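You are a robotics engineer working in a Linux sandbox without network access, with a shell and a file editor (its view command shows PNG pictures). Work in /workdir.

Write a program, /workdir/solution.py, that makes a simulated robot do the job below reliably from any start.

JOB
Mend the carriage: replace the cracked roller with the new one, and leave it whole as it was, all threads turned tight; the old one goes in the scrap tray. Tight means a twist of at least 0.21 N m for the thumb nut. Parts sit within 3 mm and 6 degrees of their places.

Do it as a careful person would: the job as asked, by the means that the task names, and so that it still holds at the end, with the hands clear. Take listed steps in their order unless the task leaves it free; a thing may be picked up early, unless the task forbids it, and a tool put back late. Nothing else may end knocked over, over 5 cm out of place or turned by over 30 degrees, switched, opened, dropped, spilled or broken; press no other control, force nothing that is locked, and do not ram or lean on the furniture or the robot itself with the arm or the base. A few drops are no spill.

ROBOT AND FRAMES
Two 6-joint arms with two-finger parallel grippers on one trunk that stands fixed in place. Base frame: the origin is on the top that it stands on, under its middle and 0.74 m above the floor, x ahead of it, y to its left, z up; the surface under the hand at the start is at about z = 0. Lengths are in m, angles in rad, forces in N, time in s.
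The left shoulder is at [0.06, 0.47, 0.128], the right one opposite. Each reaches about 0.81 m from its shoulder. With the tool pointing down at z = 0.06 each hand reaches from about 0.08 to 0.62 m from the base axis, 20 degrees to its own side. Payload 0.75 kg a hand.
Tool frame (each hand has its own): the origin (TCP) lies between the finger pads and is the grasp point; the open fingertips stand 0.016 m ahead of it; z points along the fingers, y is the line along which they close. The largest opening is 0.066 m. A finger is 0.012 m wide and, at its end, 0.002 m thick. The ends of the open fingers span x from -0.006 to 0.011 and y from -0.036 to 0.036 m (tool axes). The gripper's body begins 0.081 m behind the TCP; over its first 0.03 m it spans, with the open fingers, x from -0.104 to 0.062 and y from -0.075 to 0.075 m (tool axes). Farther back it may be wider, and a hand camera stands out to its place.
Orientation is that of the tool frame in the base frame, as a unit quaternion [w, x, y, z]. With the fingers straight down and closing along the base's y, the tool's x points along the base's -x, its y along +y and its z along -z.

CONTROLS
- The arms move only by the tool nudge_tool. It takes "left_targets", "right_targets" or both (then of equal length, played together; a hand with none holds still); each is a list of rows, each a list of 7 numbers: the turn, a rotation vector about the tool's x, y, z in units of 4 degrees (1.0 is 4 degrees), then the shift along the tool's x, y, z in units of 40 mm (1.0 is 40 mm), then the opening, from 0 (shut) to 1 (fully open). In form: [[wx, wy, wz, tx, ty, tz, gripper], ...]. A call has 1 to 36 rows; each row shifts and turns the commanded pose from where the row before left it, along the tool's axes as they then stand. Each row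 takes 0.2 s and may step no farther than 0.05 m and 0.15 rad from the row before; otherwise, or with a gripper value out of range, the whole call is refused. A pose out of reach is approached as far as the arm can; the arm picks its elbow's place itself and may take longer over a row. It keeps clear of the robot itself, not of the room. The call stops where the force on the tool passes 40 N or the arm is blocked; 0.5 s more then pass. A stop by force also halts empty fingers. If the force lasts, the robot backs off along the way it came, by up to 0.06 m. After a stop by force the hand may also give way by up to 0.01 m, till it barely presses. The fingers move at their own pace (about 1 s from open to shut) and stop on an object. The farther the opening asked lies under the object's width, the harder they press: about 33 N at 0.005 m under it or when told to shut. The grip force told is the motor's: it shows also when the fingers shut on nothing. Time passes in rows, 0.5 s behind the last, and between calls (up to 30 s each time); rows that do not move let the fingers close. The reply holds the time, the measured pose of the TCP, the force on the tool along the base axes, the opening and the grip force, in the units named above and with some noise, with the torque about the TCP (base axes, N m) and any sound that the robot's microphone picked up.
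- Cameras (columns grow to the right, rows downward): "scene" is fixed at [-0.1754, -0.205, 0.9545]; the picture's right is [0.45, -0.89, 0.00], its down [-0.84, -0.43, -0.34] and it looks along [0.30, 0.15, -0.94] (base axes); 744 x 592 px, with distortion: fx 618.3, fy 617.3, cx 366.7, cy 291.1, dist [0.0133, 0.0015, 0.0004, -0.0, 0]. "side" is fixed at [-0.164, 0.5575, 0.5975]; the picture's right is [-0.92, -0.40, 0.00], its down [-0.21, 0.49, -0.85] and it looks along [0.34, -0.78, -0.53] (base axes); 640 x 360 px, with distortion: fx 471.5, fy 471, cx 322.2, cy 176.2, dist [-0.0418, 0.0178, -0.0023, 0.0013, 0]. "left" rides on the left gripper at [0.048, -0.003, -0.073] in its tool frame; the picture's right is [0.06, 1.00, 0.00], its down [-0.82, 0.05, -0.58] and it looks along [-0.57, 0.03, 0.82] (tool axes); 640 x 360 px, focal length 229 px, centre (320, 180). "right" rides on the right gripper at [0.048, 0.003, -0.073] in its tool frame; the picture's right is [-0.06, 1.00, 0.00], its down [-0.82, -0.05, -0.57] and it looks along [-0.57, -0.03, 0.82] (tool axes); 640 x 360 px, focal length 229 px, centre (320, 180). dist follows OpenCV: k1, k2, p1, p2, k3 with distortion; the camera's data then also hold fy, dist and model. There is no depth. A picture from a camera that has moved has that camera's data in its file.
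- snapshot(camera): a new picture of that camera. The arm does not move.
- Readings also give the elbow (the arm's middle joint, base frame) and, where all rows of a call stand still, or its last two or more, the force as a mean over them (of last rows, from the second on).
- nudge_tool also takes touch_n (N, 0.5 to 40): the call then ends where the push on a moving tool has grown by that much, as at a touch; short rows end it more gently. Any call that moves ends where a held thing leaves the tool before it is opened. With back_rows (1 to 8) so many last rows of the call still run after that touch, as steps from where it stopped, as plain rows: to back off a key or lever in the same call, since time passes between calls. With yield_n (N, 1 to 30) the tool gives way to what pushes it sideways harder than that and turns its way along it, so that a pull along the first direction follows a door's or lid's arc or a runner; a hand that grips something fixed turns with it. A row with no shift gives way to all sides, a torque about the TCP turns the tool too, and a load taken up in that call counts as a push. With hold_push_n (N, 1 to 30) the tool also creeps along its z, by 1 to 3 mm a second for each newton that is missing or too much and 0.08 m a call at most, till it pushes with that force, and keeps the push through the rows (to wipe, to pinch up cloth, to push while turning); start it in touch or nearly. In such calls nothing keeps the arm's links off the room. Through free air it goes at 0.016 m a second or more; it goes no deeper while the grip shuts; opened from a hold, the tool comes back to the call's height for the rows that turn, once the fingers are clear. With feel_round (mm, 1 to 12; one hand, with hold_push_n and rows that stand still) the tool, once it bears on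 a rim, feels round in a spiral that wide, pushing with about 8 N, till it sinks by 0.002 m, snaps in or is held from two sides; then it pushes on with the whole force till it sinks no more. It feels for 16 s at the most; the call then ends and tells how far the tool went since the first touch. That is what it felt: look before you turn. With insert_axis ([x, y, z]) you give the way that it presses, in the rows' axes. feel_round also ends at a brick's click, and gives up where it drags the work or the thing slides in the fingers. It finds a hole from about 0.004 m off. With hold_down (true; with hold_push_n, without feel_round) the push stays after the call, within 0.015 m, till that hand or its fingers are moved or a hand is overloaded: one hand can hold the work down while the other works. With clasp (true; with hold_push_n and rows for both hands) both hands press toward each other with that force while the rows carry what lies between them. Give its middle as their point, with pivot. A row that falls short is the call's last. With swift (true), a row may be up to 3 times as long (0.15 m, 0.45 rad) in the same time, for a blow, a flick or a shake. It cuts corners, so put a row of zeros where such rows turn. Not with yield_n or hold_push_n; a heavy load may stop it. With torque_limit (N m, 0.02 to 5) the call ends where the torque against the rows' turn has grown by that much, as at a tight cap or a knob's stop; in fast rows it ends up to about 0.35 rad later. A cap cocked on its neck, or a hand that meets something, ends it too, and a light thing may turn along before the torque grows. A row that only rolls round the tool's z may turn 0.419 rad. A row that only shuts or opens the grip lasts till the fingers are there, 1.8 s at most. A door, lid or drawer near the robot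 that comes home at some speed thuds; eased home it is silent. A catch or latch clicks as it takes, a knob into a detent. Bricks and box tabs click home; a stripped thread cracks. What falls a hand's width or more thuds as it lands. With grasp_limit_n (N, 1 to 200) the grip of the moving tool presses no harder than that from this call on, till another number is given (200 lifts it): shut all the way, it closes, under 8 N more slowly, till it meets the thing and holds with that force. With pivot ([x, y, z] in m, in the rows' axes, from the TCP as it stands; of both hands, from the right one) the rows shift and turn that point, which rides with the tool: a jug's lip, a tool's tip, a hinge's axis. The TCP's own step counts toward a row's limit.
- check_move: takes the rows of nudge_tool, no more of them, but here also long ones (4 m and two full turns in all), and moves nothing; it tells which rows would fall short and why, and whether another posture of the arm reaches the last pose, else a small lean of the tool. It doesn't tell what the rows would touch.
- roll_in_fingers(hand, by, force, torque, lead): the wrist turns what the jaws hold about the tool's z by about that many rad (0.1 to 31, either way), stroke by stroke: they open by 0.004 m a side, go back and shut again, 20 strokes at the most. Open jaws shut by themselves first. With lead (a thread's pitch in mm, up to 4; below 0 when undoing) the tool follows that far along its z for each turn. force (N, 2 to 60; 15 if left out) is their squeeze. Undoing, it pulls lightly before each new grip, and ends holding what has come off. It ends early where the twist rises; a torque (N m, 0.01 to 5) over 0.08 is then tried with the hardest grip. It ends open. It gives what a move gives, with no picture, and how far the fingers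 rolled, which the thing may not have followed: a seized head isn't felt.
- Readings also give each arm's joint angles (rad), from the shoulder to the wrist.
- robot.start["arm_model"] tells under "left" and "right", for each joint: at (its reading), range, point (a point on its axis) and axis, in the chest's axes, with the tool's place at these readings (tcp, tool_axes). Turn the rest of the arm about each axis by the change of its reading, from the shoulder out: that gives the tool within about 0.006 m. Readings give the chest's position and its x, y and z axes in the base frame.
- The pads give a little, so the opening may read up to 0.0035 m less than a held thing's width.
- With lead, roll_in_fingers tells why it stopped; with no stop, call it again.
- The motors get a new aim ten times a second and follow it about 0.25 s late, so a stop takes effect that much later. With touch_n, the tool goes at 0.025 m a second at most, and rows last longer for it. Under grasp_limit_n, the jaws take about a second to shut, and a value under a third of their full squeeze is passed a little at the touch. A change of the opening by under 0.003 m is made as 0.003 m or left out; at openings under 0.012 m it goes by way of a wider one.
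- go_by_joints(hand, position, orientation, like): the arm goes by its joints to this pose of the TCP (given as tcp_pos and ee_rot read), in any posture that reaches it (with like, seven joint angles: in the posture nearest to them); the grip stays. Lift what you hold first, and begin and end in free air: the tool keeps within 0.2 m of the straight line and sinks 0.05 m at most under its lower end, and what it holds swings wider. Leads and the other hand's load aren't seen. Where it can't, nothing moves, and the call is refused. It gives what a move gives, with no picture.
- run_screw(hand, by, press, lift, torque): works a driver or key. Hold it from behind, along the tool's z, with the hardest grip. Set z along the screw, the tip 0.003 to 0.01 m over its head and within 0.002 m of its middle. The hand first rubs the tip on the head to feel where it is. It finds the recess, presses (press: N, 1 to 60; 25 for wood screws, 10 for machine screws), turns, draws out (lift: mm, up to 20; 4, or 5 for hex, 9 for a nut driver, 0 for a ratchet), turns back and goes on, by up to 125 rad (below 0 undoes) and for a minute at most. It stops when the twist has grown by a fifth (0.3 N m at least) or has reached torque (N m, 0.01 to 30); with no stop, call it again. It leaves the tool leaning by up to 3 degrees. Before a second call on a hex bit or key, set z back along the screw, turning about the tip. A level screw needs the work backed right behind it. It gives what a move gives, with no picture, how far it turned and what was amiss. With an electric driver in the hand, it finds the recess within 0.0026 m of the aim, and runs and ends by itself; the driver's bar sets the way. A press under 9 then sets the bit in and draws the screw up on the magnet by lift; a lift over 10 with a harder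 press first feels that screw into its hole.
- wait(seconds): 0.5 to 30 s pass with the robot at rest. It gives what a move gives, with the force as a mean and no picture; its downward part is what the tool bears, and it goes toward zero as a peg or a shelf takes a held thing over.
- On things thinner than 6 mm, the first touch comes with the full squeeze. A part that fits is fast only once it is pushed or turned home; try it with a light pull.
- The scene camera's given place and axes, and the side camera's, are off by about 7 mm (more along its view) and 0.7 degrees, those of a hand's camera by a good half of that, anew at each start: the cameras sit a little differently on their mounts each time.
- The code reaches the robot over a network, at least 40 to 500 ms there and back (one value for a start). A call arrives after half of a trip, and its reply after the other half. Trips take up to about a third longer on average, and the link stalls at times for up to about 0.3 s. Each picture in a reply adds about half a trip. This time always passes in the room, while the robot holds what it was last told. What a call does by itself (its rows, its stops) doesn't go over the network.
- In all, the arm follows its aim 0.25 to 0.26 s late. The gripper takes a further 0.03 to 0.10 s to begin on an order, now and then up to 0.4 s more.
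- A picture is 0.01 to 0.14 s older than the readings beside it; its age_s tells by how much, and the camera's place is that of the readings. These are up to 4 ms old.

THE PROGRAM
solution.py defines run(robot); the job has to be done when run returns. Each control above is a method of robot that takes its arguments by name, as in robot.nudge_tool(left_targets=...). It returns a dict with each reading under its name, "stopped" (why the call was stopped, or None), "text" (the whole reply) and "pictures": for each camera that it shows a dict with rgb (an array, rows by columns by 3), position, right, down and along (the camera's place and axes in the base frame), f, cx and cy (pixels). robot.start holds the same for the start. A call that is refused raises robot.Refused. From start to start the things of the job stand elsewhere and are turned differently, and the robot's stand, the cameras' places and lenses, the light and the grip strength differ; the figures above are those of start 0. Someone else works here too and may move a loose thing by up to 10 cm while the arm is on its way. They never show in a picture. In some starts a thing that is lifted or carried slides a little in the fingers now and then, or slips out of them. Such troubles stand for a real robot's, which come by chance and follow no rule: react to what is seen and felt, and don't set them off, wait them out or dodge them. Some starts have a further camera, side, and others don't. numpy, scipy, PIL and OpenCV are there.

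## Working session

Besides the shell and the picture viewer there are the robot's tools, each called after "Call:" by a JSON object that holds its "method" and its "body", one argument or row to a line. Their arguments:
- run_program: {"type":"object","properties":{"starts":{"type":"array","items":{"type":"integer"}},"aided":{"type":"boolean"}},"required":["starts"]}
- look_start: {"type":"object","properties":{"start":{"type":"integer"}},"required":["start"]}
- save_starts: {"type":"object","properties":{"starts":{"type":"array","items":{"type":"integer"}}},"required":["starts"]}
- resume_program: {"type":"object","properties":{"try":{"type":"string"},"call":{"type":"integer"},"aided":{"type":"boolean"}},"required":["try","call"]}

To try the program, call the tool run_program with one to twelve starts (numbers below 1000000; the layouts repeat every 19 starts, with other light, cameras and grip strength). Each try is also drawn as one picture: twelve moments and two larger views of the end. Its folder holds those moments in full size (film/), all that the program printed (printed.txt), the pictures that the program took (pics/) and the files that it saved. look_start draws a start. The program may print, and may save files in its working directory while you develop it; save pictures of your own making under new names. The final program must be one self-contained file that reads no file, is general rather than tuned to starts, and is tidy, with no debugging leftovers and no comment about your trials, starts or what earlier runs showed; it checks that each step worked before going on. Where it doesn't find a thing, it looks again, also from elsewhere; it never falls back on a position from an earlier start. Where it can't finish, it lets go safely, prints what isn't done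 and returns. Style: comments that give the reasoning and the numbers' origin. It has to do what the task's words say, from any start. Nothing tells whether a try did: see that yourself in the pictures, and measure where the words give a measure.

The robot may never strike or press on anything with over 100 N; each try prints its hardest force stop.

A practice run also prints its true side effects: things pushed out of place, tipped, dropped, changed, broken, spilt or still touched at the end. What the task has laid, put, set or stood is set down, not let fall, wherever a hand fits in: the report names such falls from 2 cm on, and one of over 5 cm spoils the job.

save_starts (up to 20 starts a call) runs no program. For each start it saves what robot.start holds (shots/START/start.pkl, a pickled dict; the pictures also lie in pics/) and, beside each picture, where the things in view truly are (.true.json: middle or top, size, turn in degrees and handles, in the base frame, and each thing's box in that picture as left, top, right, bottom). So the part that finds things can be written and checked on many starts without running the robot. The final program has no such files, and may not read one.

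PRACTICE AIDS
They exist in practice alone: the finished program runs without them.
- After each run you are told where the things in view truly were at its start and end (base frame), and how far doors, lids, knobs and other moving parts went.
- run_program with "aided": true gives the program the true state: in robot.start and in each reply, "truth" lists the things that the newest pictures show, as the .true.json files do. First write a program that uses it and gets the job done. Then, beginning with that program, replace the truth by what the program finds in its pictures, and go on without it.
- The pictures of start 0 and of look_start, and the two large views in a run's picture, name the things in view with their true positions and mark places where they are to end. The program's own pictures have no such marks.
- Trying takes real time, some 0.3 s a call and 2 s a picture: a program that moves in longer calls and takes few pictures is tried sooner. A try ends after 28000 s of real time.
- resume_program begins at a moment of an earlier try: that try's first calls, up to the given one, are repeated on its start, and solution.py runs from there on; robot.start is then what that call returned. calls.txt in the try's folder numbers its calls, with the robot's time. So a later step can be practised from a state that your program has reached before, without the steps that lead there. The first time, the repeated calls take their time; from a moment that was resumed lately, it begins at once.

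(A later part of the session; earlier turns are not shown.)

```bash
cd /workdir && F='s/\| ok.*//; s/\| no.*/NO/'; echo == 167; sed -n '/^.222 425s/,$p' runs/020_start167/log.txt | grep  "locate deck\|look\|trying" | sed -E "$F" | sed -E 's/shares \[(.{30})[^]]*\]/\1/' | cut -c1-190 | head -44; echo == 159; sed -n '/^.292 573s/,$p' runs/020_start159/log.txt | grep  -v "settle\|  spot" | sed -E "$F" | cut -c1-190 | head -12;  echo == 155; sed -n '/^.86 173s/,$p' runs/020_start155/log.txt | grep  -v "settle\|  spot" | sed -E "$F" | cut -c1-190 | head -12
```

```text
== 167
the deck slipped out of the fingers; trying again
[227 435s]     look left [ -5.2 101.8 130. ] tilt [-0.3  0.1] yaw -89.9 
[227 435s]       locate deck False [ -7.3 102.1  81.6] tilt [-0.2  0.4] yaw 35.1 T 0 0.38 0.34 0.35 0.33 0.27 0.35  true [-22.  85.  45.] tilt 70 yaw 24.0
[233 454s]     look right [  56.1 -494.7  133. ] tilt [-0.5  0.2] yaw 90.1 
[233 454s]       locate deck False [ -7.3 102.1  81.6] tilt [-0.2  0.4] yaw 35.1 T 0 0.02 0.16 0.11 0.14 0.11 0.11  true [-22.  85.  45.] tilt 70 yaw 24.0
[236 463s]     look right [  1.3  32.1 129.7] tilt [ 0.1 -0.3] yaw 90.2 
[236 463s]       locate deck False [ -7.3 102.1  81.6] tilt [-0.2  0.4] yaw 35.1 T 0 0.3  0.24 0.15 0.18 0.32 0.33  true [-22.  85.  45.] tilt 70 yaw 24.0
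[241 479s]     look left [-80.4 119.  129.7] tilt [-0.   0.1] yaw -75.0 
[241 479s]       locate deck False [ -7.3 102.1  81.6] tilt [-0.2  0.4] yaw 35.1 T 0 0.16 0.2  0.26 0.3  0.29 0.25  true [-22.  85.  45.] tilt 70 yaw 24.0
[244 486s]     look left [ 81.2 148.9 129.1] tilt [0.1 0.3] yaw -90.0 
[244 486s]       locate deck False [ -7.3 102.1  81.6] tilt [-0.2  0.4] yaw 35.1 T 0 0.33 0.18 0.18 0.22 0.36 0.19  true [-22.  85.  45.] tilt 70 yaw 24.0
[247 494s]     look left [ -0.4 281.6 127.8] tilt [ 0.2 -0. ] yaw -89.6 
[247 494s]       locate deck False [ -7.3 102.1  81.6] tilt [-0.2  0.4] yaw 35.1 T 0 0.36 0.28 0.13 0.07 0.23 0.05  true [-22.  85.  45.] tilt 70 yaw 24.0
[250 500s]     look left [-100.   257.3  131.7] tilt [-0.1  0.8] yaw -90.1 
[250 500s]       locate deck False [ -7.3 102.1  81.6] tilt [-0.2  0.4] yaw 35.1 T 0 0.34 0.36 0.31 0.32 0.39 0.36  true [-22.  85.  45.] tilt 70 yaw 24.0
[254 513s]     look left [149.7 300.3 131.1] tilt [-0.1  0.3] yaw 120.5 NO
[254 513s]       locate deck False [ -7.3 102.1  81.6] tilt [-0.2  0.4] yaw 35.1 T 0 0.04 0.06 0.08 0.02 0.08 0.05  true [-22.  85.  45.] tilt 70 yaw 24.0
[259 529s]     look right [ -0.3 -29.5 130.9] tilt [0.2 0.3] yaw 90.1 
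[259 529s]       locate deck False [ -7.3 102.1  81.6] tilt [-0.2  0.4] yaw 35.1 T 0 0.36 0.27 0.34 0.33 0.3  0.36  true [-22.  85.  45.] tilt 70 yaw 24.0
[262 536s]     look right [ -78.1 -120.   127.9] tilt [-0.2  0.3] yaw 90.0 
[262 536s]       locate deck True [-13.  -38.2  26. ] tilt [-17.8  12.6] yaw -3.3 T 22 0.06 0.09 0.11 0.16 0.05 0.11  true [-22.  85.  45.] tilt 70 yaw 24.0
[267 553s]     look left [-24.9 -22.6  88.7] tilt [-9.  12.5] yaw -3.0 
[267 553s]       locate deck False [-13.  -38.2  26. ] tilt [-17.8  12.6] yaw -3.3 T 0 0.22 0.19 0.13 0.18 0.18 0.16  true [-22.  85.  45.] tilt 70 yaw 24.0
the deck is not where it was; trying again
[274 571s]     look right [-14.6 -37.6 131.3] tilt [0.1 0.2] yaw 90.2 
[274 571s]       locate deck False [-13.  -38.2  26. ] tilt [-17.8  12.6] yaw -3.3 T 0 0.29 0.27 0.39 0.39 0.26 0.28  true [-22.  85.  45.] tilt 70 yaw 24.0
[280 589s]     look right [ 114.4 -471.6  130.3] tilt [ 0.3 -0. ] yaw 90.4 
[280 589s]       locate deck False [-13.  -38.2  26. ] tilt [-17.8  12.6] yaw -3.3 T 0 0.02 0.29 0.23 0.25 0.26 0.28  true [-22.  85.  45.] tilt 70 yaw 24.0
[283 598s]     look right [ -1.6 -28.6 130.2] tilt [ 0.1 -0.2] yaw 90.1 
[283 598s]       locate deck False [-13.  -38.2  26. ] tilt [-17.8  12.6] yaw -3.3 T 0 0.32 0.34 0.32 0.28 0.26 0.32  true [-22.  85.  45.] tilt 70 yaw 24.0
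[286 605s]     look right [ -80.6 -119.2  128.8] tilt [0.3 0.8] yaw 90.0 
[286 605s]       locate deck False [-13.  -38.2  26. ] tilt [-17.8  12.6] yaw -3.3 T 0 0.11 0.11 0.06 0.11 0.1  0.17  true [-22.  85.  45.] tilt 70 yaw 24.0
[289 612s]     look right [  80.1 -149.7  131.2] tilt [-0.1 -0.6] yaw 90.2 
[289 612s]       locate deck False [-13.  -38.2  26. ] tilt [-17.8  12.6] yaw -3.3 T 0 0.15 0.09 0.14 0.08 0.17 0.07  true [-22.  85.  45.] tilt 70 yaw 24.0
[292 619s]     look right [   1.5 -281.1  126.2] tilt [0.4 0.5] yaw 89.6 
[292 619s]       locate deck False [-13.  -38.2  26. ] tilt [-17.8  12.6] yaw -3.3 T 0 0.43 0.51 0.43 0.43 0.3  0.38  true [-22.  85.  45.] tilt 70 yaw 24.0
[295 625s]     look right [ -99.1 -259.6  126.3] tilt [0.1 0.6] yaw 90.1 
[295 625s]       locate deck False [-13.  -38.2  26. ] tilt [-17.8  12.6] yaw -3.3 T 0 0.03 0.23 0.23 0.23 0.14 0.11  true [-22.  85.  45.] tilt 70 yaw 24.0
[298 632s]     look right [ 151.9 -300.2  132.9] tilt [-0.4 -0.3] yaw 150.2 
[298 632s]       locate deck False [-13.  -38.2  26. ] tilt [-17.8  12.6] yaw -3.3 T 0 0.21 0.16 0.19 0.1  0.2  0.15  true [-22.  85.  45.] tilt 70 yaw 24.0
[301 642s]     look right [ -0.6  32.2 129.1] tilt [ 0.2 -0.2] yaw 89.9 
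[301 642s]       locate deck True [-16.    2.7  39.6] tilt [29.1 -3.3] yaw -45.9 T 31 0.29 0.3  0.26 0.33 0.26 0.21  true [-22.  85.  45.] tilt 70 yaw 24.0
[306 659s]     look left [ 12.2  12.4 100.9] tilt [17.9 10.7] yaw -46.1 
[306 659s]       locate deck False [-16.    2.7  39.6] tilt [29.1 -3.3] yaw -45.9 T 0 0.3  0.41 0.39 0.4  0.41 0.41  true [-26.  81.  51.] tilt 62 yaw 37.0
== 159
[292 573s]    ! nudge_tool {} -> INJECTED DROP of cracked roller row 4/32 {}
the cracked roller slipped out of the fingers; trying again
[293 575s]    ! nudge_tool {} -> None {'heard': 'thud, thud'}
[294 577s] SEARCH cracked roller
[297 580s]     look right [-17.8 -64.  129.2] tilt [-0.2  0. ] yaw 89.9 
[297 580s]       locate cracked roller False [-18.4 -63.6  78.2] tilt [0.2 0.8] yaw -0.3 T 0 shares [0.24 0.22 0.09 0.1  0.11 0.11 0.14 0.   0.42 0.39 0.5  0.   0.72 0.61 0.78 0.  ] true [-8
[303 596s]     look left [-123.8   21.2  132.1] tilt [0.4 0.2] yaw 59.8 
[303 596s]       locate cracked roller False [-18.4 -63.6  78.2] tilt [0.2 0.8] yaw -0.3 T 0 shares [0.1  0.14 0.17 0.2  0.15 0.07 0.13] true [-864.  519. -733.] tilt 90 yaw 209.0
[306 606s]     look left [  0.4 -31.2 131. ] tilt [-0.1  0.5] yaw -90.1 
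[306 606s]       locate cracked roller False [-18.4 -63.6  78.2] tilt [0.2 0.8] yaw -0.3 T 0 shares [0.22 0.17 0.17 0.17 0.17 0.13 0.17 0.   0.44 0.37 0.67 0.57 0.   0.   0.24 0.1 ] true [-8
[311 619s]     look right [ -82.1 -120.1  129.3] tilt [ 0.5 -0.1] yaw -14.8 
[311 619s]       locate cracked roller False [-18.4 -63.6  78.2] tilt [0.2 0.8] yaw -0.3 T 0 shares [0.22 0.22 0.22 0.24 0.24 0.22 0.22 0.   0.   0.9  0.48 0.36 0.39 0.46 0.4  0.26] true [-8
== 155
[86 173s]    ! nudge_tool {} -> INJECTED DROP of right thumb nut row 5/13 {}
the right thumb nut slipped out of the fingers; trying again
[88 176s] SEARCH right thumb nut
[91 179s]     look right [   5.6 -135.6  128.4] tilt [-0.2  0. ] yaw 90.1 
[91 179s]       locate right thumb nut False [   5.1 -136.2   79.4] tilt [-0.  -0.4] yaw -9.1 T 0 shares [0.34 0.15 0.2  0.35] true [ 0. 70. 57.] tilt 0 yaw 0.0
[97 192s]     look right [ -0.9 -29.4 128.8] tilt [0.2 0. ] yaw 90.5 
[97 192s]       locate right thumb nut False [   5.1 -136.2   79.4] tilt [-0.  -0.4] yaw -9.1 T 0 shares [0.2  0.26 0.5  0.41] true [ 0. 70. 57.] tilt 0 yaw 0.0
[100 196s]     look right [ -81.1 -119.7  129.3] tilt [-0.   0.1] yaw 75.0 
[100 196s]       locate right thumb nut False [   5.1 -136.2   79.4] tilt [-0.  -0.4] yaw -9.1 T 0 shares [0. 0. 0. 0.] true [ 0. 70. 57.] tilt 0 yaw 0.0
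[103 201s]     look right [  82.  -150.1  130.3] tilt [-0.3  0.2] yaw 134.9 
[103 201s]       locate right thumb nut False [   5.1 -136.2   79.4] tilt [-0.  -0.4] yaw -9.1 T 0 shares [0.26 0.3  0.3  0.24] true [ 0. 70. 57.] tilt 0 yaw 0.0
[106 206s]     look right [   0.4 -281.   128.1] tilt [-0.1  0.6] yaw 90.0 
```

```bash
cd /workdir && wc -l src/*.py && cat src/05_head.py src/10_geometry.py src/20_picture.py
```

```text
   11 src/05_head.py
   86 src/10_geometry.py
  108 src/20_picture.py
  370 src/30_shapes.py
   47 src/35_plan.py
  293 src/40_arm.py
  371 src/50_bench.py
  358 src/60_hands.py
  307 src/70_job.py
    9 src/80_run.py
 1960 total
"""Mends the carriage: changes its cracked roller and puts it together again.

The thumb nuts, the buffers and the deck come off and are parked on the top. The cracked roller
goes into the scrap tray and the new one onto its pin. Then deck, buffers and nuts go back, and
the nuts are turned tight.

The arms' readings are off by millimetres and degrees, far more than a stud forgives. So all work
is done in the frame of the jig that holds the carriage: each picture of a hand camera is fitted
to the jig's edges, which gives the hand's true pose, and to the edges of the part in question.
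"""

import cv2
import numpy as np
from scipy.linalg import block_diag
from scipy.ndimage import gaussian_filter1d, uniform_filter1d
from scipy.spatial.transform import Rotation

MM = 0.001
DEG = np.pi / 180


# ---------------------------------------------------------------- rigid poses (4 x 4 matrices)

def pose(rotation=np.eye(3), position=(0, 0, 0)):
    matrix = np.eye(4)
    matrix[:3, :3] = rotation
    matrix[:3, 3] = position
    return matrix


def inverse(matrix):
    return pose(matrix[:3, :3].T, -matrix[:3, :3].T @ matrix[:3, 3])


def apply(matrix, points):
    return np.asarray(points) @ matrix[:3, :3].T + matrix[:3, 3]


def twist(vector):
    """The pose for a rotation vector followed by a shift."""
    return pose(Rotation.from_rotvec(vector[:3]).as_matrix(), vector[3:6])


def untwist(matrix):
    return np.r_[Rotation.from_matrix(matrix[:3, :3]).as_rotvec(), matrix[:3, 3]]


def upright(x=0.0, y=0.0, z=0.0, yaw=0.0):
    return twist([0, 0, yaw, x, y, z])


def raised(matrix, height):
    return upright(z=height) @ matrix


def backed(tool, distance):
    return tool @ upright(z=-distance)


def pointing_down(x, y, z, yaw):
    """A tool pose with the fingers straight down; at yaw 0 they close along y."""
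    return upright(x, y, z, yaw) @ np.diag([-1.0, 1, -1, 1])


def yaw_of(matrix):
    """The turn about the vertical, of an upright part or of a tool that points down."""
    return np.arctan2(-matrix[0, 1], matrix[1, 1])


def tilt_of(matrix):
    """The angle of a part's axis from straight up."""
    return np.arccos(np.clip(matrix[2, 2], -1, 1))


def lean_of(tool):
    """A tool's turn from straight down about the line along which its fingers close."""
    return np.arctan2(tool[2, 0], -tool[2, 2])


def wrapped(angle, period=2 * np.pi):
    return (angle + period / 2) % period - period / 2


def nearest_rotation(matrix):
    left, _, right = np.linalg.svd(matrix)
    return left @ right


def derivative(function, at, step=1e-5):
    value = function(at)
    return np.column_stack([(function(at + step * unit) - value) / step for unit in np.eye(len(at))])


def grid(*axes):
    return np.stack(np.meshgrid(*axes, indexing="ij"), -1).reshape(-1, len(axes))


# ---------------------------------------------------------------- pictures

class Picture:
    """One picture, with its colours taken relative to the green top.

    Logarithms of colour ratios don't change with shade, and subtracting the top's own ratios
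    removes the camera's colour cast. `red` is log(R/G), `blue` is log(B/G), `light` is log(G).
    """

    def __init__(self, data):
        self.rgb = np.asarray(data["rgb"], np.float32)
        self.focal = np.array([data["f"], data.get("fy", data["f"])])
        self.centre = np.array([data["cx"], data["cy"]]) - 0.5
        self.distortion = data.get("dist")
        axes = np.column_stack([data["right"], data["down"], data["along"]])
        self.given_pose = pose(nearest_rotation(axes), data["position"])

        self.logs = logs = np.log(cv2.GaussianBlur(self.rgb, (0, 0), 0.8) + 5)
        red, blue, light = logs[..., 0] - logs[..., 1], logs[..., 2] - logs[..., 1], logs[..., 1]
        greenish = (red < -0.05) & (red + blue < -0.15) & (light > np.percentile(light, 90) - 0.9)
        if not greenish.any():
            greenish = light > 0
        self.red, self.blue, self.light = (c - np.median(c[greenish]) for c in (red, blue, light))
        self.hidden = np.zeros_like(self.light)  # where the fingers are in the way
        self.camera = None                       # the camera's true pose in the jig's frame
        self._maps = {}

    def shows(self, stuff):
        """A map from 0 to 1 of how much each pixel looks like that stuff."""
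        if stuff not in self._maps:
            self._maps[stuff] = COLOURS[stuff](self).astype(np.float32)
        return self._maps[stuff]

    def side(self, stuff):
        """A map that is high on that stuff and low on what a part may lie on."""
        ground = self.shows("top") + self.shows("jig") + self.shows("tray")
        return (1.6 * self.shows(stuff) - 0.9 * ground) * (1 - self.hidden)

    def pixels(self, points):
        """Where points, given in the camera's frame, show."""
        xy = points[..., :2] / np.maximum(points[..., 2:], 1e-3)
        if self.distortion is not None:
            k1, k2, p1, p2, k3 = self.distortion
            x, y = xy[..., :1], xy[..., 1:]
            r2 = np.minimum(x * x + y * y, 1.0)
            xy = xy * (1 + r2 * (k1 + r2 * (k2 + r2 * k3))) + np.concatenate(
                [2 * p1 * x * y + p2 * (r2 + 2 * x * x), 2 * p2 * x * y + p1 * (r2 + 2 * y * y)], -1)
        return xy * self.focal + self.centre

    def covers(self, pixels, margin=4):
        size = np.array(self.rgb.shape[1::-1])
        return ((pixels > margin) & (pixels < size - 1 - margin)).all(-1)


def ramp(values, low, high):
    return np.clip((values - low) / (high - low), 0, 1)


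# Measured (red, blue) relative to the top: jig (0.12, 0.31), brass (0.43, -0.6), roller
# (0.67, -0.3), cracked roller (0.37, 0.0), bare metal and paper (0.23, 0.11), rubber and the
# fingers (0.2, 0.2) at a third of the top's brightness, tray (0.9, 0.15). Glare draws each of
# them toward the paper's, so brass and orange are told apart by their direction from there.
# In deep shade the top turns bluish, up to (0.07, 0.28); "green" takes that in, too.
COLOURS = {
    "top": lambda p: np.exp(-(p.red ** 2 + p.blue ** 2) / (2 * 0.09 ** 2)),
    "green": lambda p: ramp(p.red, 0.16, 0.08),
    "jig": lambda p: ramp(p.blue, 0.12, 0.24) * ramp(p.blue - p.red, 0.02, 0.12),
    "brass": lambda p: ramp(-p.blue, 0.0, 0.15) * ramp(p.red, 0.05, 0.15) * ramp(p.blue + 1.7 * p.red, 0.5, 0.4),
    "orange": lambda p: (ramp(p.red, 0.38, 0.5) * ramp(p.blue + 0.2 * p.red, 0.14, 0.06)
                         * ramp(p.blue + 2 * p.red, 0.57, 0.7)),
    "brown": lambda p: ramp(p.red, 0.24, 0.32) * ramp(p.red, 0.55, 0.45) * ramp(abs(p.blue), 0.2, 0.12),
    "tray": lambda p: ramp(p.red, 0.45, 0.6) * ramp(p.blue, -0.05, 0.05),
    "pale": lambda p: (np.exp(-((p.red - 0.23) ** 2 + (p.blue - 0.12) ** 2) / (2 * 0.1 ** 2))
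                       * ramp(p.light, -0.9, -0.5)),
    "dark": lambda p: ramp(p.light, -0.45, -0.8) * (1 - p.shows("top")) * (1 - p.shows("jig")) * (1 - p.shows("tray")),
}


def sample(image, pixels):
    if not pixels.size:
        return np.zeros(pixels.shape[:-1] + image.shape[2:], np.float32)
    flat = pixels.astype(np.float32).reshape(len(pixels), -1, 2)
    values = cv2.remap(image, flat[..., 0], flat[..., 1], cv2.INTER_LINEAR,
                       borderMode=cv2.BORDER_REPLICATE)
    return values.reshape(pixels.shape[:-1] + image.shape[2:])


def find_edges(picture, pixels, normals, reach, side=None):
    """Looks along each normal for an edge; returns its offset in pixels and whether there is one.

    `side` is a map that is +1 behind the edge and -1 before it. It picks the edge, though only
    within 3 pixels, as strong colours bleed; the steepest change next to that gives its place.
    """
    steps = np.arange(-reach - 4, reach + 4.01, 0.5)
    probes = pixels[:, None] + normals[:, None] * steps[:, None]
    slope = np.linalg.norm(gaussian_filter1d(sample(picture.rgb, probes), 1.6, axis=1, order=1), axis=2)
    weight = (abs(steps) <= reach) * 1.0
    if side is not None:
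        smooth = uniform_filter1d(sample(side, probes), 5, axis=1)
        drop = np.pad(smooth[:, :-10] - smooth[:, 10:], ((0, 0), (5, 5))) * weight
        away = steps - steps[drop.argmax(1)][:, None]
        weight = np.maximum(1 - (away / 3.6) ** 2, 0) * (drop.max(1) > 0.7)[:, None]
    peaks = (slope >= np.roll(slope, 1, 1)) & (slope >= np.roll(slope, -1, 1)) & (slope > 1.2)
    strength = (slope * weight * peaks)[:, 1:-1]
    best = strength.argmax(1) + 1
    before, peak, after = (slope[np.arange(len(best)), best + k] for k in (-1, 0, 1))
    offset = steps[best] + 0.25 * (before - after) / np.minimum(before - 2 * peak + after, -1e-6)
    return offset, strength.max(1) > 0
```

```bash
cd /workdir && cat src/30_shapes.py
```

```text
# ---------------------------------------------------------------- shapes and their edges
# An edge is an array of rows (x, y, z, dx, dy, dz): points with the direction in which the edge
# runs there, anticlockwise round its shape as the camera sees it.

def segment(start, end, count, span=(0.05, 0.95)):
    start, end = np.asarray(start, float), np.asarray(end, float)
    direction = (end - start) / (np.linalg.norm(end - start) + 1e-12)
    return np.c_[start + (end - start) * np.linspace(*span, count)[:, None], np.tile(direction, (count, 1))]


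def circle(radius, z, count=48):
    turn = np.arange(count) * 2 * np.pi / count
    cos, sin = np.cos(turn), np.sin(turn)
    return np.c_[radius * cos, radius * sin, np.full(count, z), -sin, cos, 0 * turn]


def prism_outline(corners, foot, top, eye, spacing=4 * MM):
    """The outline of a low prism: the foot of the sides that face the eye, the top of the rest."""
    sides = []
    for start, end in zip(np.asarray(corners, float), np.roll(corners, -1, axis=0)):
        run = end - start
        z = foot if (eye[:2] - start) @ (run[1], -run[0]) > 0 else top
        sides.append(segment((*start, z), (*end, z), int(np.linalg.norm(run) / spacing) + 2))
    return np.vstack(sides)


def rectangle(half_x, half_y):
    return [(-half_x, -half_y), (half_x, -half_y), (half_x, half_y), (-half_x, half_y)]


def moved(matrix, edge):
    return np.c_[apply(matrix, edge[:, :3]), edge[:, 3:] @ matrix[:3, :3].T]


class Solid:
    """A cylinder (size = radius) or a box (size = two half widths) on its frame's z axis."""

    def __init__(self, size, foot, top):
        self.size, self.foot, self.top = size, foot, top

    def beside(self, points):
        """How far points lie outside its footprint; below zero within."""
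        if np.isscalar(self.size):
            return np.hypot(points[..., 0], points[..., 1]) - self.size
        past = abs(points[..., :2]) - self.size
        return np.linalg.norm(np.maximum(past, 0), axis=-1) + np.minimum(past.max(-1), 0)

    def rim(self, z):
        if np.isscalar(self.size):
            return circle(self.size, z, 16)[:, :3]
        corners = np.c_[rectangle(*self.size), np.full(4, z)]
        return np.vstack([corners, prism_outline(corners[:, :2], z, z, np.zeros(3), 15 * MM)[:, :3]])

    def outline(self, eye):
        """A cylinder's outline, and the near arc of the face that shows."""
        rims = circle(self.size, self.foot), circle(self.size, self.top)
        facing = (rims[0][:, :2] @ eye[:2] / self.size - self.size) / np.linalg.norm(eye)
        shown = eye[2] < self.foot, eye[2] > self.top
        outline = [rim[(facing > 0) != face] for rim, face in zip(rims, shown)]
        count = int((self.top - self.foot) * facing.max() / (2.5 * MM))
        outline += [segment(rims[0][k, :3], rims[1][k, :3], count, (0.2, 0.8))
                    for k in np.flatnonzero((facing > 0) != np.roll(facing > 0, 1))]
        outline = np.vstack(outline)
        outward, to_eye = outline[:, :3] - (0, 0, (self.foot + self.top) / 2), eye - outline[:, :3]
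        outline[:, 3:] *= np.sign((np.cross(outward, outline[:, 3:]) * to_eye).sum(1))[:, None]
        return outline, np.vstack([rim[(facing > 0.15) & face] for rim, face in zip(rims, shown)])

    def hides(self, points, eye, margin):
        ray = eye - points
        ray = np.where(abs(ray) < 1e-9, 1e-9, ray)
        ends = [np.array([self.foot - points[:, 2], self.top - points[:, 2]]) / ray[:, 2]]
        if np.isscalar(self.size):
            a, b = (ray[:, :2] ** 2).sum(1), (points[:, :2] * ray[:, :2]).sum(1)
            c = (points[:, :2] ** 2).sum(1) - (self.size + margin) ** 2
            root = np.sqrt(np.maximum(b * b - a * c, 0))
            ends.append(np.array([-b - root, -b + root]) / a)
        else:
            for axis, half in enumerate(np.add(self.size, margin)):
                ends.append(np.array([-half - points[:, axis], half - points[:, axis]]) / ray[:, axis])
        ends = np.sort(ends, axis=1)
        return np.maximum(ends[:, 0].max(0), 0.005) < np.minimum(ends[:, 1].min(0), 1)


class Shape:
    """Solids of one colour, with the frame in the middle of their foot.

    Seen from above, the colour fills at least `share` of a band as wide as `band` inside the
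    outline. `round` says that a turn about its z axis makes no difference, and `squash` is the
    share of its width that it loses between the fingers.
    """

    squash = 0.0

    def __init__(self, solids, colour=None, share=0.6, band=0.0):
        self.solids, self.colour, self.share, self.band = solids, colour, share, band
        self.round = all(np.isscalar(solid.size) for solid in solids)
        self.height = max(solid.top for solid in solids)
        self.extent = max(np.linalg.norm(solid.size) for solid in solids)
        self.middle = np.array([0, 0, self.height / 2])
        self.corners = np.vstack([solid.rim(z) for solid in solids for z in (solid.foot, solid.top)])
        self.footprint = np.vstack([solid.rim(0) for solid in solids])

    def beside(self, points):
        return np.min([solid.beside(points) for solid in self.solids], axis=0)

    def bands(self, points):
        """Which points lie just within its outline, and which just around it.

        Seen aslant, a thing reaches past its outline by up to half its height.
        """
        outside = self.beside(points)
        past = outside - self.height / 2
        return (outside < 0) & (outside > -self.band), (past > 2 * MM) & (past < 8 * MM)

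    def clearance(self, points):
        return np.min([np.maximum(solid.beside(points), np.maximum(points[..., 2] - solid.top, solid.foot - points[..., 2]))
                       for solid in self.solids], axis=0)

    def hides(self, points, eye, margin):
        return np.any([solid.hides(points, eye, margin) for solid in self.solids], axis=0)

    def lowest(self, place):
        return apply(place, self.corners)[:, 2].min()

    def upside_down(self, place):
        """Turned over so that its main body stays where it is."""
        return place @ twist([np.pi, 0, 0, 0, 0, self.solids[0].foot + self.solids[0].top])

    def either_way(self, place):
        return [place] + [self.upside_down(place)] * bool(self.boss)


class Ring(Shape):
    """A roller, buffer or nut.

    Its side shows between the heights `rims`. `circles` are the radii of further sharp edges on
    its upper and its lower face. Only the nut has a `boss`, on which it stands, and so a right way up.
    """

    def __init__(self, radius, height, rims, circles, colour, band, boss=None, chamfered=False):
        super().__init__([Solid(radius, rims[0] if boss else 0, height)] + [Solid(boss, 0, rims[0])] * bool(boss),
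                         colour, band=band)
        self.radius, self.side, self.circles = radius, Solid(radius, *rims), circles
        self.boss, self.chamfered = self.solids[1] if boss else None, chamfered

    def edges(self, eye):
        """Its outline against what lies behind it, and the edges within that."""
        outline, near_arc = self.side.outline(eye)
        inner = [near_arc[:0 if self.chamfered else None]]
        if abs(eye[2] - self.middle[2]) > 0.3 * np.linalg.norm(eye):
            z, radii = (self.height, self.circles[0]) if eye[2] > 0 else (0, self.circles[-1])
            inner += [circle(radius, z, 28 if self.boss else 18) for radius in radii]
        if self.boss:
            # Brass on brass hardly shows, so the boss counts only where it stands out beside the head.
            boss = self.boss.outline(eye)[0]
            outline = np.vstack([outline[~self.boss.hides(2 * outline[:, :3] - eye, eye, 0)],
                                 boss[~self.side.hides(2 * boss[:, :3] - eye, eye, 0)]])
        return outline, np.vstack(inner)

    def attitudes(self):
        """Rotations that point its axis every way, about 18 degrees apart (a spiral on the sphere)."""
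        index = np.arange(120 if self.boss else 64)
        return Rotation.from_euler("ZY", np.c_[index * 2.4, np.arccos(1 - index / 60)]).as_matrix()


class Deck(Shape):
    """The plate with the cup in its middle and a hole for each stud."""

    radius, plate, half, boss = 29 * MM, 7.25 * MM, (23.9 * MM, 86.9 * MM), None

    def __init__(self):
        super().__init__([Solid(self.half, 0, self.plate), Solid(self.radius, 0, 16 * MM)], "pale", band=15 * MM)

    def edges(self, eye):
        """The far sides, the holes and the cup's floor.

        A near side mirrors its surroundings, so that either of its two edges may be the one that shows.
        """
        outline = prism_outline(rectangle(*self.half), 0, self.plate, eye)
        outline = outline[outline[:, 2] > 0]
        holes = [moved(upright(y=y), circle(3.9 * MM, self.plate, 16)) for y in (-STUD_Y, STUD_Y)]
        return (outline[~self.solids[1].hides(outline[:, :3], eye, 2 * MM)],
                np.vstack([circle(23.9 * MM, 10.9 * MM), *holes]))

    def attitudes(self):
        """Every turn, and as far aslant as it can lean on the carriage."""
        return Rotation.from_euler("ZXY", grid(np.arange(-90, 90, 6), np.arange(-24, 25, 12), [-20, 0, 20]),
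                                   degrees=True).as_matrix()


class Tray(Shape):
    floor, wall = 4 * MM, 2 * MM

    def __init__(self):
        super().__init__([Solid((50 * MM, 65 * MM), 0, 26 * MM)], "tray", 0.8, 20 * MM)

    def clearance(self, points):
        """It is hollow, but for points down on the top."""
        outside = self.beside(points)
        off_wall = np.where(points[..., 2] > MM, abs(outside + self.wall) - self.wall, outside)
        return np.maximum(off_wall, points[..., 2] - self.height)


class Leaflet(Shape):
    """The leaflet stands like a tent. Its frame lies in the middle of its front foot."""

    half_width, ridge_x, ridge_z = 0.21, 0.097, 0.265

    def __init__(self):
        super().__init__([Solid((MM, self.half_width), 0, 0)], "pale", 0.7, 20 * MM)

    def beside(self, points):
        """Seen from the front it covers all that lies behind it, too."""
        return Solid((1, self.half_width), 0, 0).beside(points[..., :2] - (1, 0))

    def bands(self, points):
        return [band & (points[..., 0] < self.band) for band in super().bands(points)]

    def outside(self, points, margin=0.0):
        """How far points lie outside its two faces, its ridge and its two ends."""
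        x, y, z = np.moveaxis(points - (self.ridge_x, 0, self.ridge_z), -1, 0)
        slope, end = np.arctan2(self.ridge_z, self.ridge_x), self.half_width + margin
        x, up = x * np.sin(slope), z * np.cos(slope)
        return np.stack([up - x, up + x, z, y - end, -y - end], -1)

    def clearance(self, points):
        return self.outside(points).max(-1)

    def hides(self, points, eye, margin):
        """Whether the line of sight enters all five bounds before it leaves one."""
        near, far = self.outside(points, margin), self.outside(eye, margin)
        cut = near / (near - far + 1e-12)
        return np.where(near > 0, np.where(far > 0, 1, cut), 0).max(1) < np.where(far > 0, cut, 1).min(1)


# Sizes and places in the jig's frame (origin on the top under the carriage's middle, y along
# the carriage), measured by fitting these very edges to many close pictures at once.
NUT = Ring(13.8 * MM, 16 * MM, (4.8 * MM, 15.9 * MM), [[3.3 * MM], [4.1 * MM]], "brass", 10 * MM, boss=8 * MM)
BUFFER = Ring(18.9 * MM, 14 * MM, (0, 14 * MM), [[]], "dark", 14 * MM)  # its hole is black on black
BUFFER.squash = 0.035
ROLLER, OLD_ROLLER = (Ring(15 * MM, 16 * MM, (0.3 * MM, 15.2 * MM), [[4.3 * MM, 9.7 * MM]], colour, 5 * MM, chamfered=True)
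                      for colour in ("orange", "brown"))
DECK, TRAY, LEAFLET = Deck(), Tray(), Leaflet()
CUP_FLOOR = Ring(23.9 * MM, 0, (0, 0), [[]], "dark", 0)
MAST = Shape([Solid(47 * MM, 0, 45 * MM), Solid(36 * MM, 0, 85 * MM), Solid(18 * MM, 0, 1.0)], "dark")
ARM_FOOT = Shape([Solid(112 * MM, 0, 15 * MM), Solid(60 * MM, 0, 150 * MM)], "dark")
JIG_HALF, JIG_TOP, TAB_HALF, TAB_END = (50.2 * MM, 100.2 * MM), 5.5 * MM, 12.2 * MM, 122.2 * MM
JIG = Shape([Solid(JIG_HALF, 0, JIG_TOP), Solid((TAB_HALF, TAB_END), 0, JIG_TOP)], "jig", band=12 * MM)
CHASSIS_HALF, CHASSIS_BEVEL = (32.4 * MM, 82.7 * MM), 17.2 * MM
POCKET = Solid((40 * MM, 90 * MM), 7 * MM, 16 * MM)
STUD_Y, STUD_TOP, PIN_TOP = 70 * MM, 64 * MM, 35 * MM
PINS = [(x * MM, y * MM) for x in (-24, 24) for y in (-40, 40)]
ROLLER_SEAT, DECK_SEAT, BUFFER_SEAT, NUT_SEAT = 18 * MM, 36 * MM, 43 * MM, 57 * MM
CHASSIS = Shape([Solid(POCKET.size, 0, ROLLER_SEAT)])
AIRSPACE = Shape([Solid(POCKET.size, 0, STUD_TOP)])  # a hand on its way keeps out of this
STUD = Shape([Solid(3 * MM, 0, STUD_TOP), Solid(7 * MM, 0, DECK_SEAT)])
PIN = Shape([Solid(4 * MM, 0, PIN_TOP)])


def jig_outline(eye):
    (x, y), t, end = JIG_HALF, TAB_HALF, TAB_END
    half = [(x, -y), (x, y), (t, y), (t, end), (-t, end), (-t, y)]
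    outline = prism_outline(half + [(-a, -b) for a, b in half], 0, JIG_TOP, eye)
    outline[(abs(outline[:, 1]) > y + 1e-4) & (outline[:, 2] > 0), 2] = 3.6 * MM  # the tabs are thinner
    return outline[~POCKET.hides(outline[:, :3], eye, 0)]


# Corners of one finger in the tool's frame, with y counted from its pad: its shoulder, the two
# corners of its tip, its heel, and the rim of its window. Measured like the parts.
FINGER = {name: np.array(corner) * MM for name, corner in {
    "shoulder": (16.46, 21.12, -27.65), "tip": (7.95, 0.58, 16.53), "far tip": (-2.02, 0.18, 15.49),
    "heel": (-25.1, 6.59, -47.93), "w1": (6.74, 6.1, -32.02), "w2": (9.13, 7.03, -43.62),
    "w3": (23.04, 7.99, -58.29), "w4": (23.14, 7.66, -56.43), "w5": (13.96, 8.04, -56.37)}.items()}
FINGER_EDGES = [("shoulder", "tip", 24, (0.04, 0.96)), ("tip", "far tip", 6, (0.15, 0.85)),
                ("far tip", "heel", 24, (0.04, 0.96)), ("w1", "w2", 8, (0.15, 0.85)),
                ("w2", "w3", 8, (0.1, 0.6)), ("w4", "w5", 8, (0.35, 0.85))]
TIP_AHEAD, WIDE_OPEN = 16 * MM, 66 * MM


def hand_points(opening):
    """Points of the fingers, their carriers, the gripper's body and the wrist, too close for the mast to fit between."""
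    finger = np.vstack([segment(FINGER[a], FINGER[b], 5, (0, 1))[:, :3]
                        for a, b in (("tip", "shoulder"), ("far tip", "heel"))]
                       + [np.array([(20, 42, -30), (-20, 42, -30)]) * MM]) + (0, opening / 2, 0)
    body = [Solid((83 * MM - inset, 75 * MM - inset), 0, 0).rim(-81 * MM) - (21 * MM, 0, 0) for inset in (0, 28 * MM)]
    wrist = [circle(45 * MM, z, 12)[:, :3] for z in (-0.14, -0.2)]
    return np.vstack([finger, finger * (1, -1, 1), *body, *wrist])


def finger_edges(opening):
    one = np.vstack([segment(FINGER[a], FINGER[b], count, span) for a, b, count, span in FINGER_EDGES])
    one[:, 1] += opening / 2
    return np.vstack([one, one * (1, -1, 1, -1, 1, -1)])


def finger_shadow(picture, tool_to_camera, opening):
    """The part of a hand camera's picture that the fingers may cover."""
    corners = np.array([FINGER["heel"], FINGER["far tip"], FINGER["tip"], FINGER["tip"] + (0, 2 * MM, 0),
                        FINGER["shoulder"], (0.018, 0.08, -0.027), (-0.03, 0.08, -0.06), (-0.03, 0.006, -0.06)])
    mask = np.zeros(picture.rgb.shape[:2], np.uint8)
    for sign in (1, -1):
        points = (corners + (0, opening / 2, 0)) * (1, sign, 1)
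        cv2.fillPoly(mask, [np.round(picture.pixels(apply(tool_to_camera, points))).astype(np.int32)], 1)
    return cv2.dilate(mask, np.ones((7, 7), np.uint8)).astype(np.float32)


# ---------------------------------------------------------------- fitting edges to a picture

def project_edge(picture, to_camera, edge):
    """The pixels of an edge's points, and the normals there that point out of the shape."""
    pixels = picture.pixels(apply(to_camera, edge[:, :3]))
    along = picture.pixels(apply(to_camera, edge[:, :3] + 1e-4 * edge[:, 3:])) - pixels
    along /= np.linalg.norm(along, axis=-1, keepdims=True) + 1e-12
    return pixels, np.c_[-along[:, 1], along[:, 0]]


class Fit:
    """Finds the unknowns `state` that lay a model's edges on those of a picture.

    frames(state) gives the poses of the model's bodies in the camera's frame; edges(state, reach)
    gives the edges in view as (body's index, edge, side map or None). `spread` is the covariance
    of the unknowns beforehand. Edges are sought within ever smaller reaches, and those that lie
    far off count little, so a partly hidden or shiny outline does no harm.
    """

    EDGE_NOISE = 0.7  # pixels; the scatter is 0.25, but neighbouring points err alike

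    def __init__(self, picture, frames, edges, spread, reaches, start=None):
        prior = np.linalg.inv(spread)
        self.state = np.zeros(len(spread)) if start is None else np.array(start, float)
        self.spread = spread
        for reach in reaches:
            self.count, self.share = 0, 0.0
            matches, expected, poses = [np.zeros((0, 8))], 0, frames(self.state)
            for body, edge, side in edges(self.state, reach):
                pixels, normals = project_edge(picture, poses[body], edge)
                shown = picture.covers(pixels)
                if shown.any():
                    edge, pixels, normals = edge[shown], pixels[shown], normals[shown]
                    offset, found = find_edges(picture, pixels, normals, reach, side)
                    matches.append(np.c_[np.full(len(edge), body), edge[:, :3],
                                         pixels + normals * offset[:, None], normals][found])
                    expected += len(edge)
            bodies, points, self.seen, normals = np.split(np.vstack(matches), [1, 4, 6], axis=1)
            if len(points) < 6:
                continue

            def misfit(state):
                own = np.array(frames(state))[bodies[:, 0].astype(int)]
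                local = np.einsum("nij,nj->ni", own[:, :3, :3], points) + own[:, :3, 3]
                return ((picture.pixels(local) - self.seen) * normals).sum(1)

            slope = derivative(misfit, self.state)
            for scale in np.geomspace(reach / 2, reach / 5, 5):
                error = misfit(self.state)
                weighted = slope.T / (1 + (error / scale) ** 2) / self.EDGE_NOISE ** 2
                self.spread = np.linalg.inv(weighted @ slope + prior)
                self.state = self.state - self.spread @ (weighted @ error + prior @ self.state)
            self.close = abs(misfit(self.state)) < 0.8
            self.count, self.share = self.close.sum(), self.close.sum() / expected


def best_start(picture, to_camera, edge, side, candidates, width):
    """Of many states, the one whose edge has most of `side` within and least of it without."""
    pixels, normals = project_edge(picture, to_camera(candidates[len(candidates) // 2]), edge)
    pixels = np.array([picture.pixels(apply(to_camera(state), edge[:, :3])) for state in candidates])
    drop = sample(side, pixels - width * normals) - sample(side, pixels + width * normals)
    return candidates[(drop * picture.covers(pixels)).sum(1).argmax()]
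```

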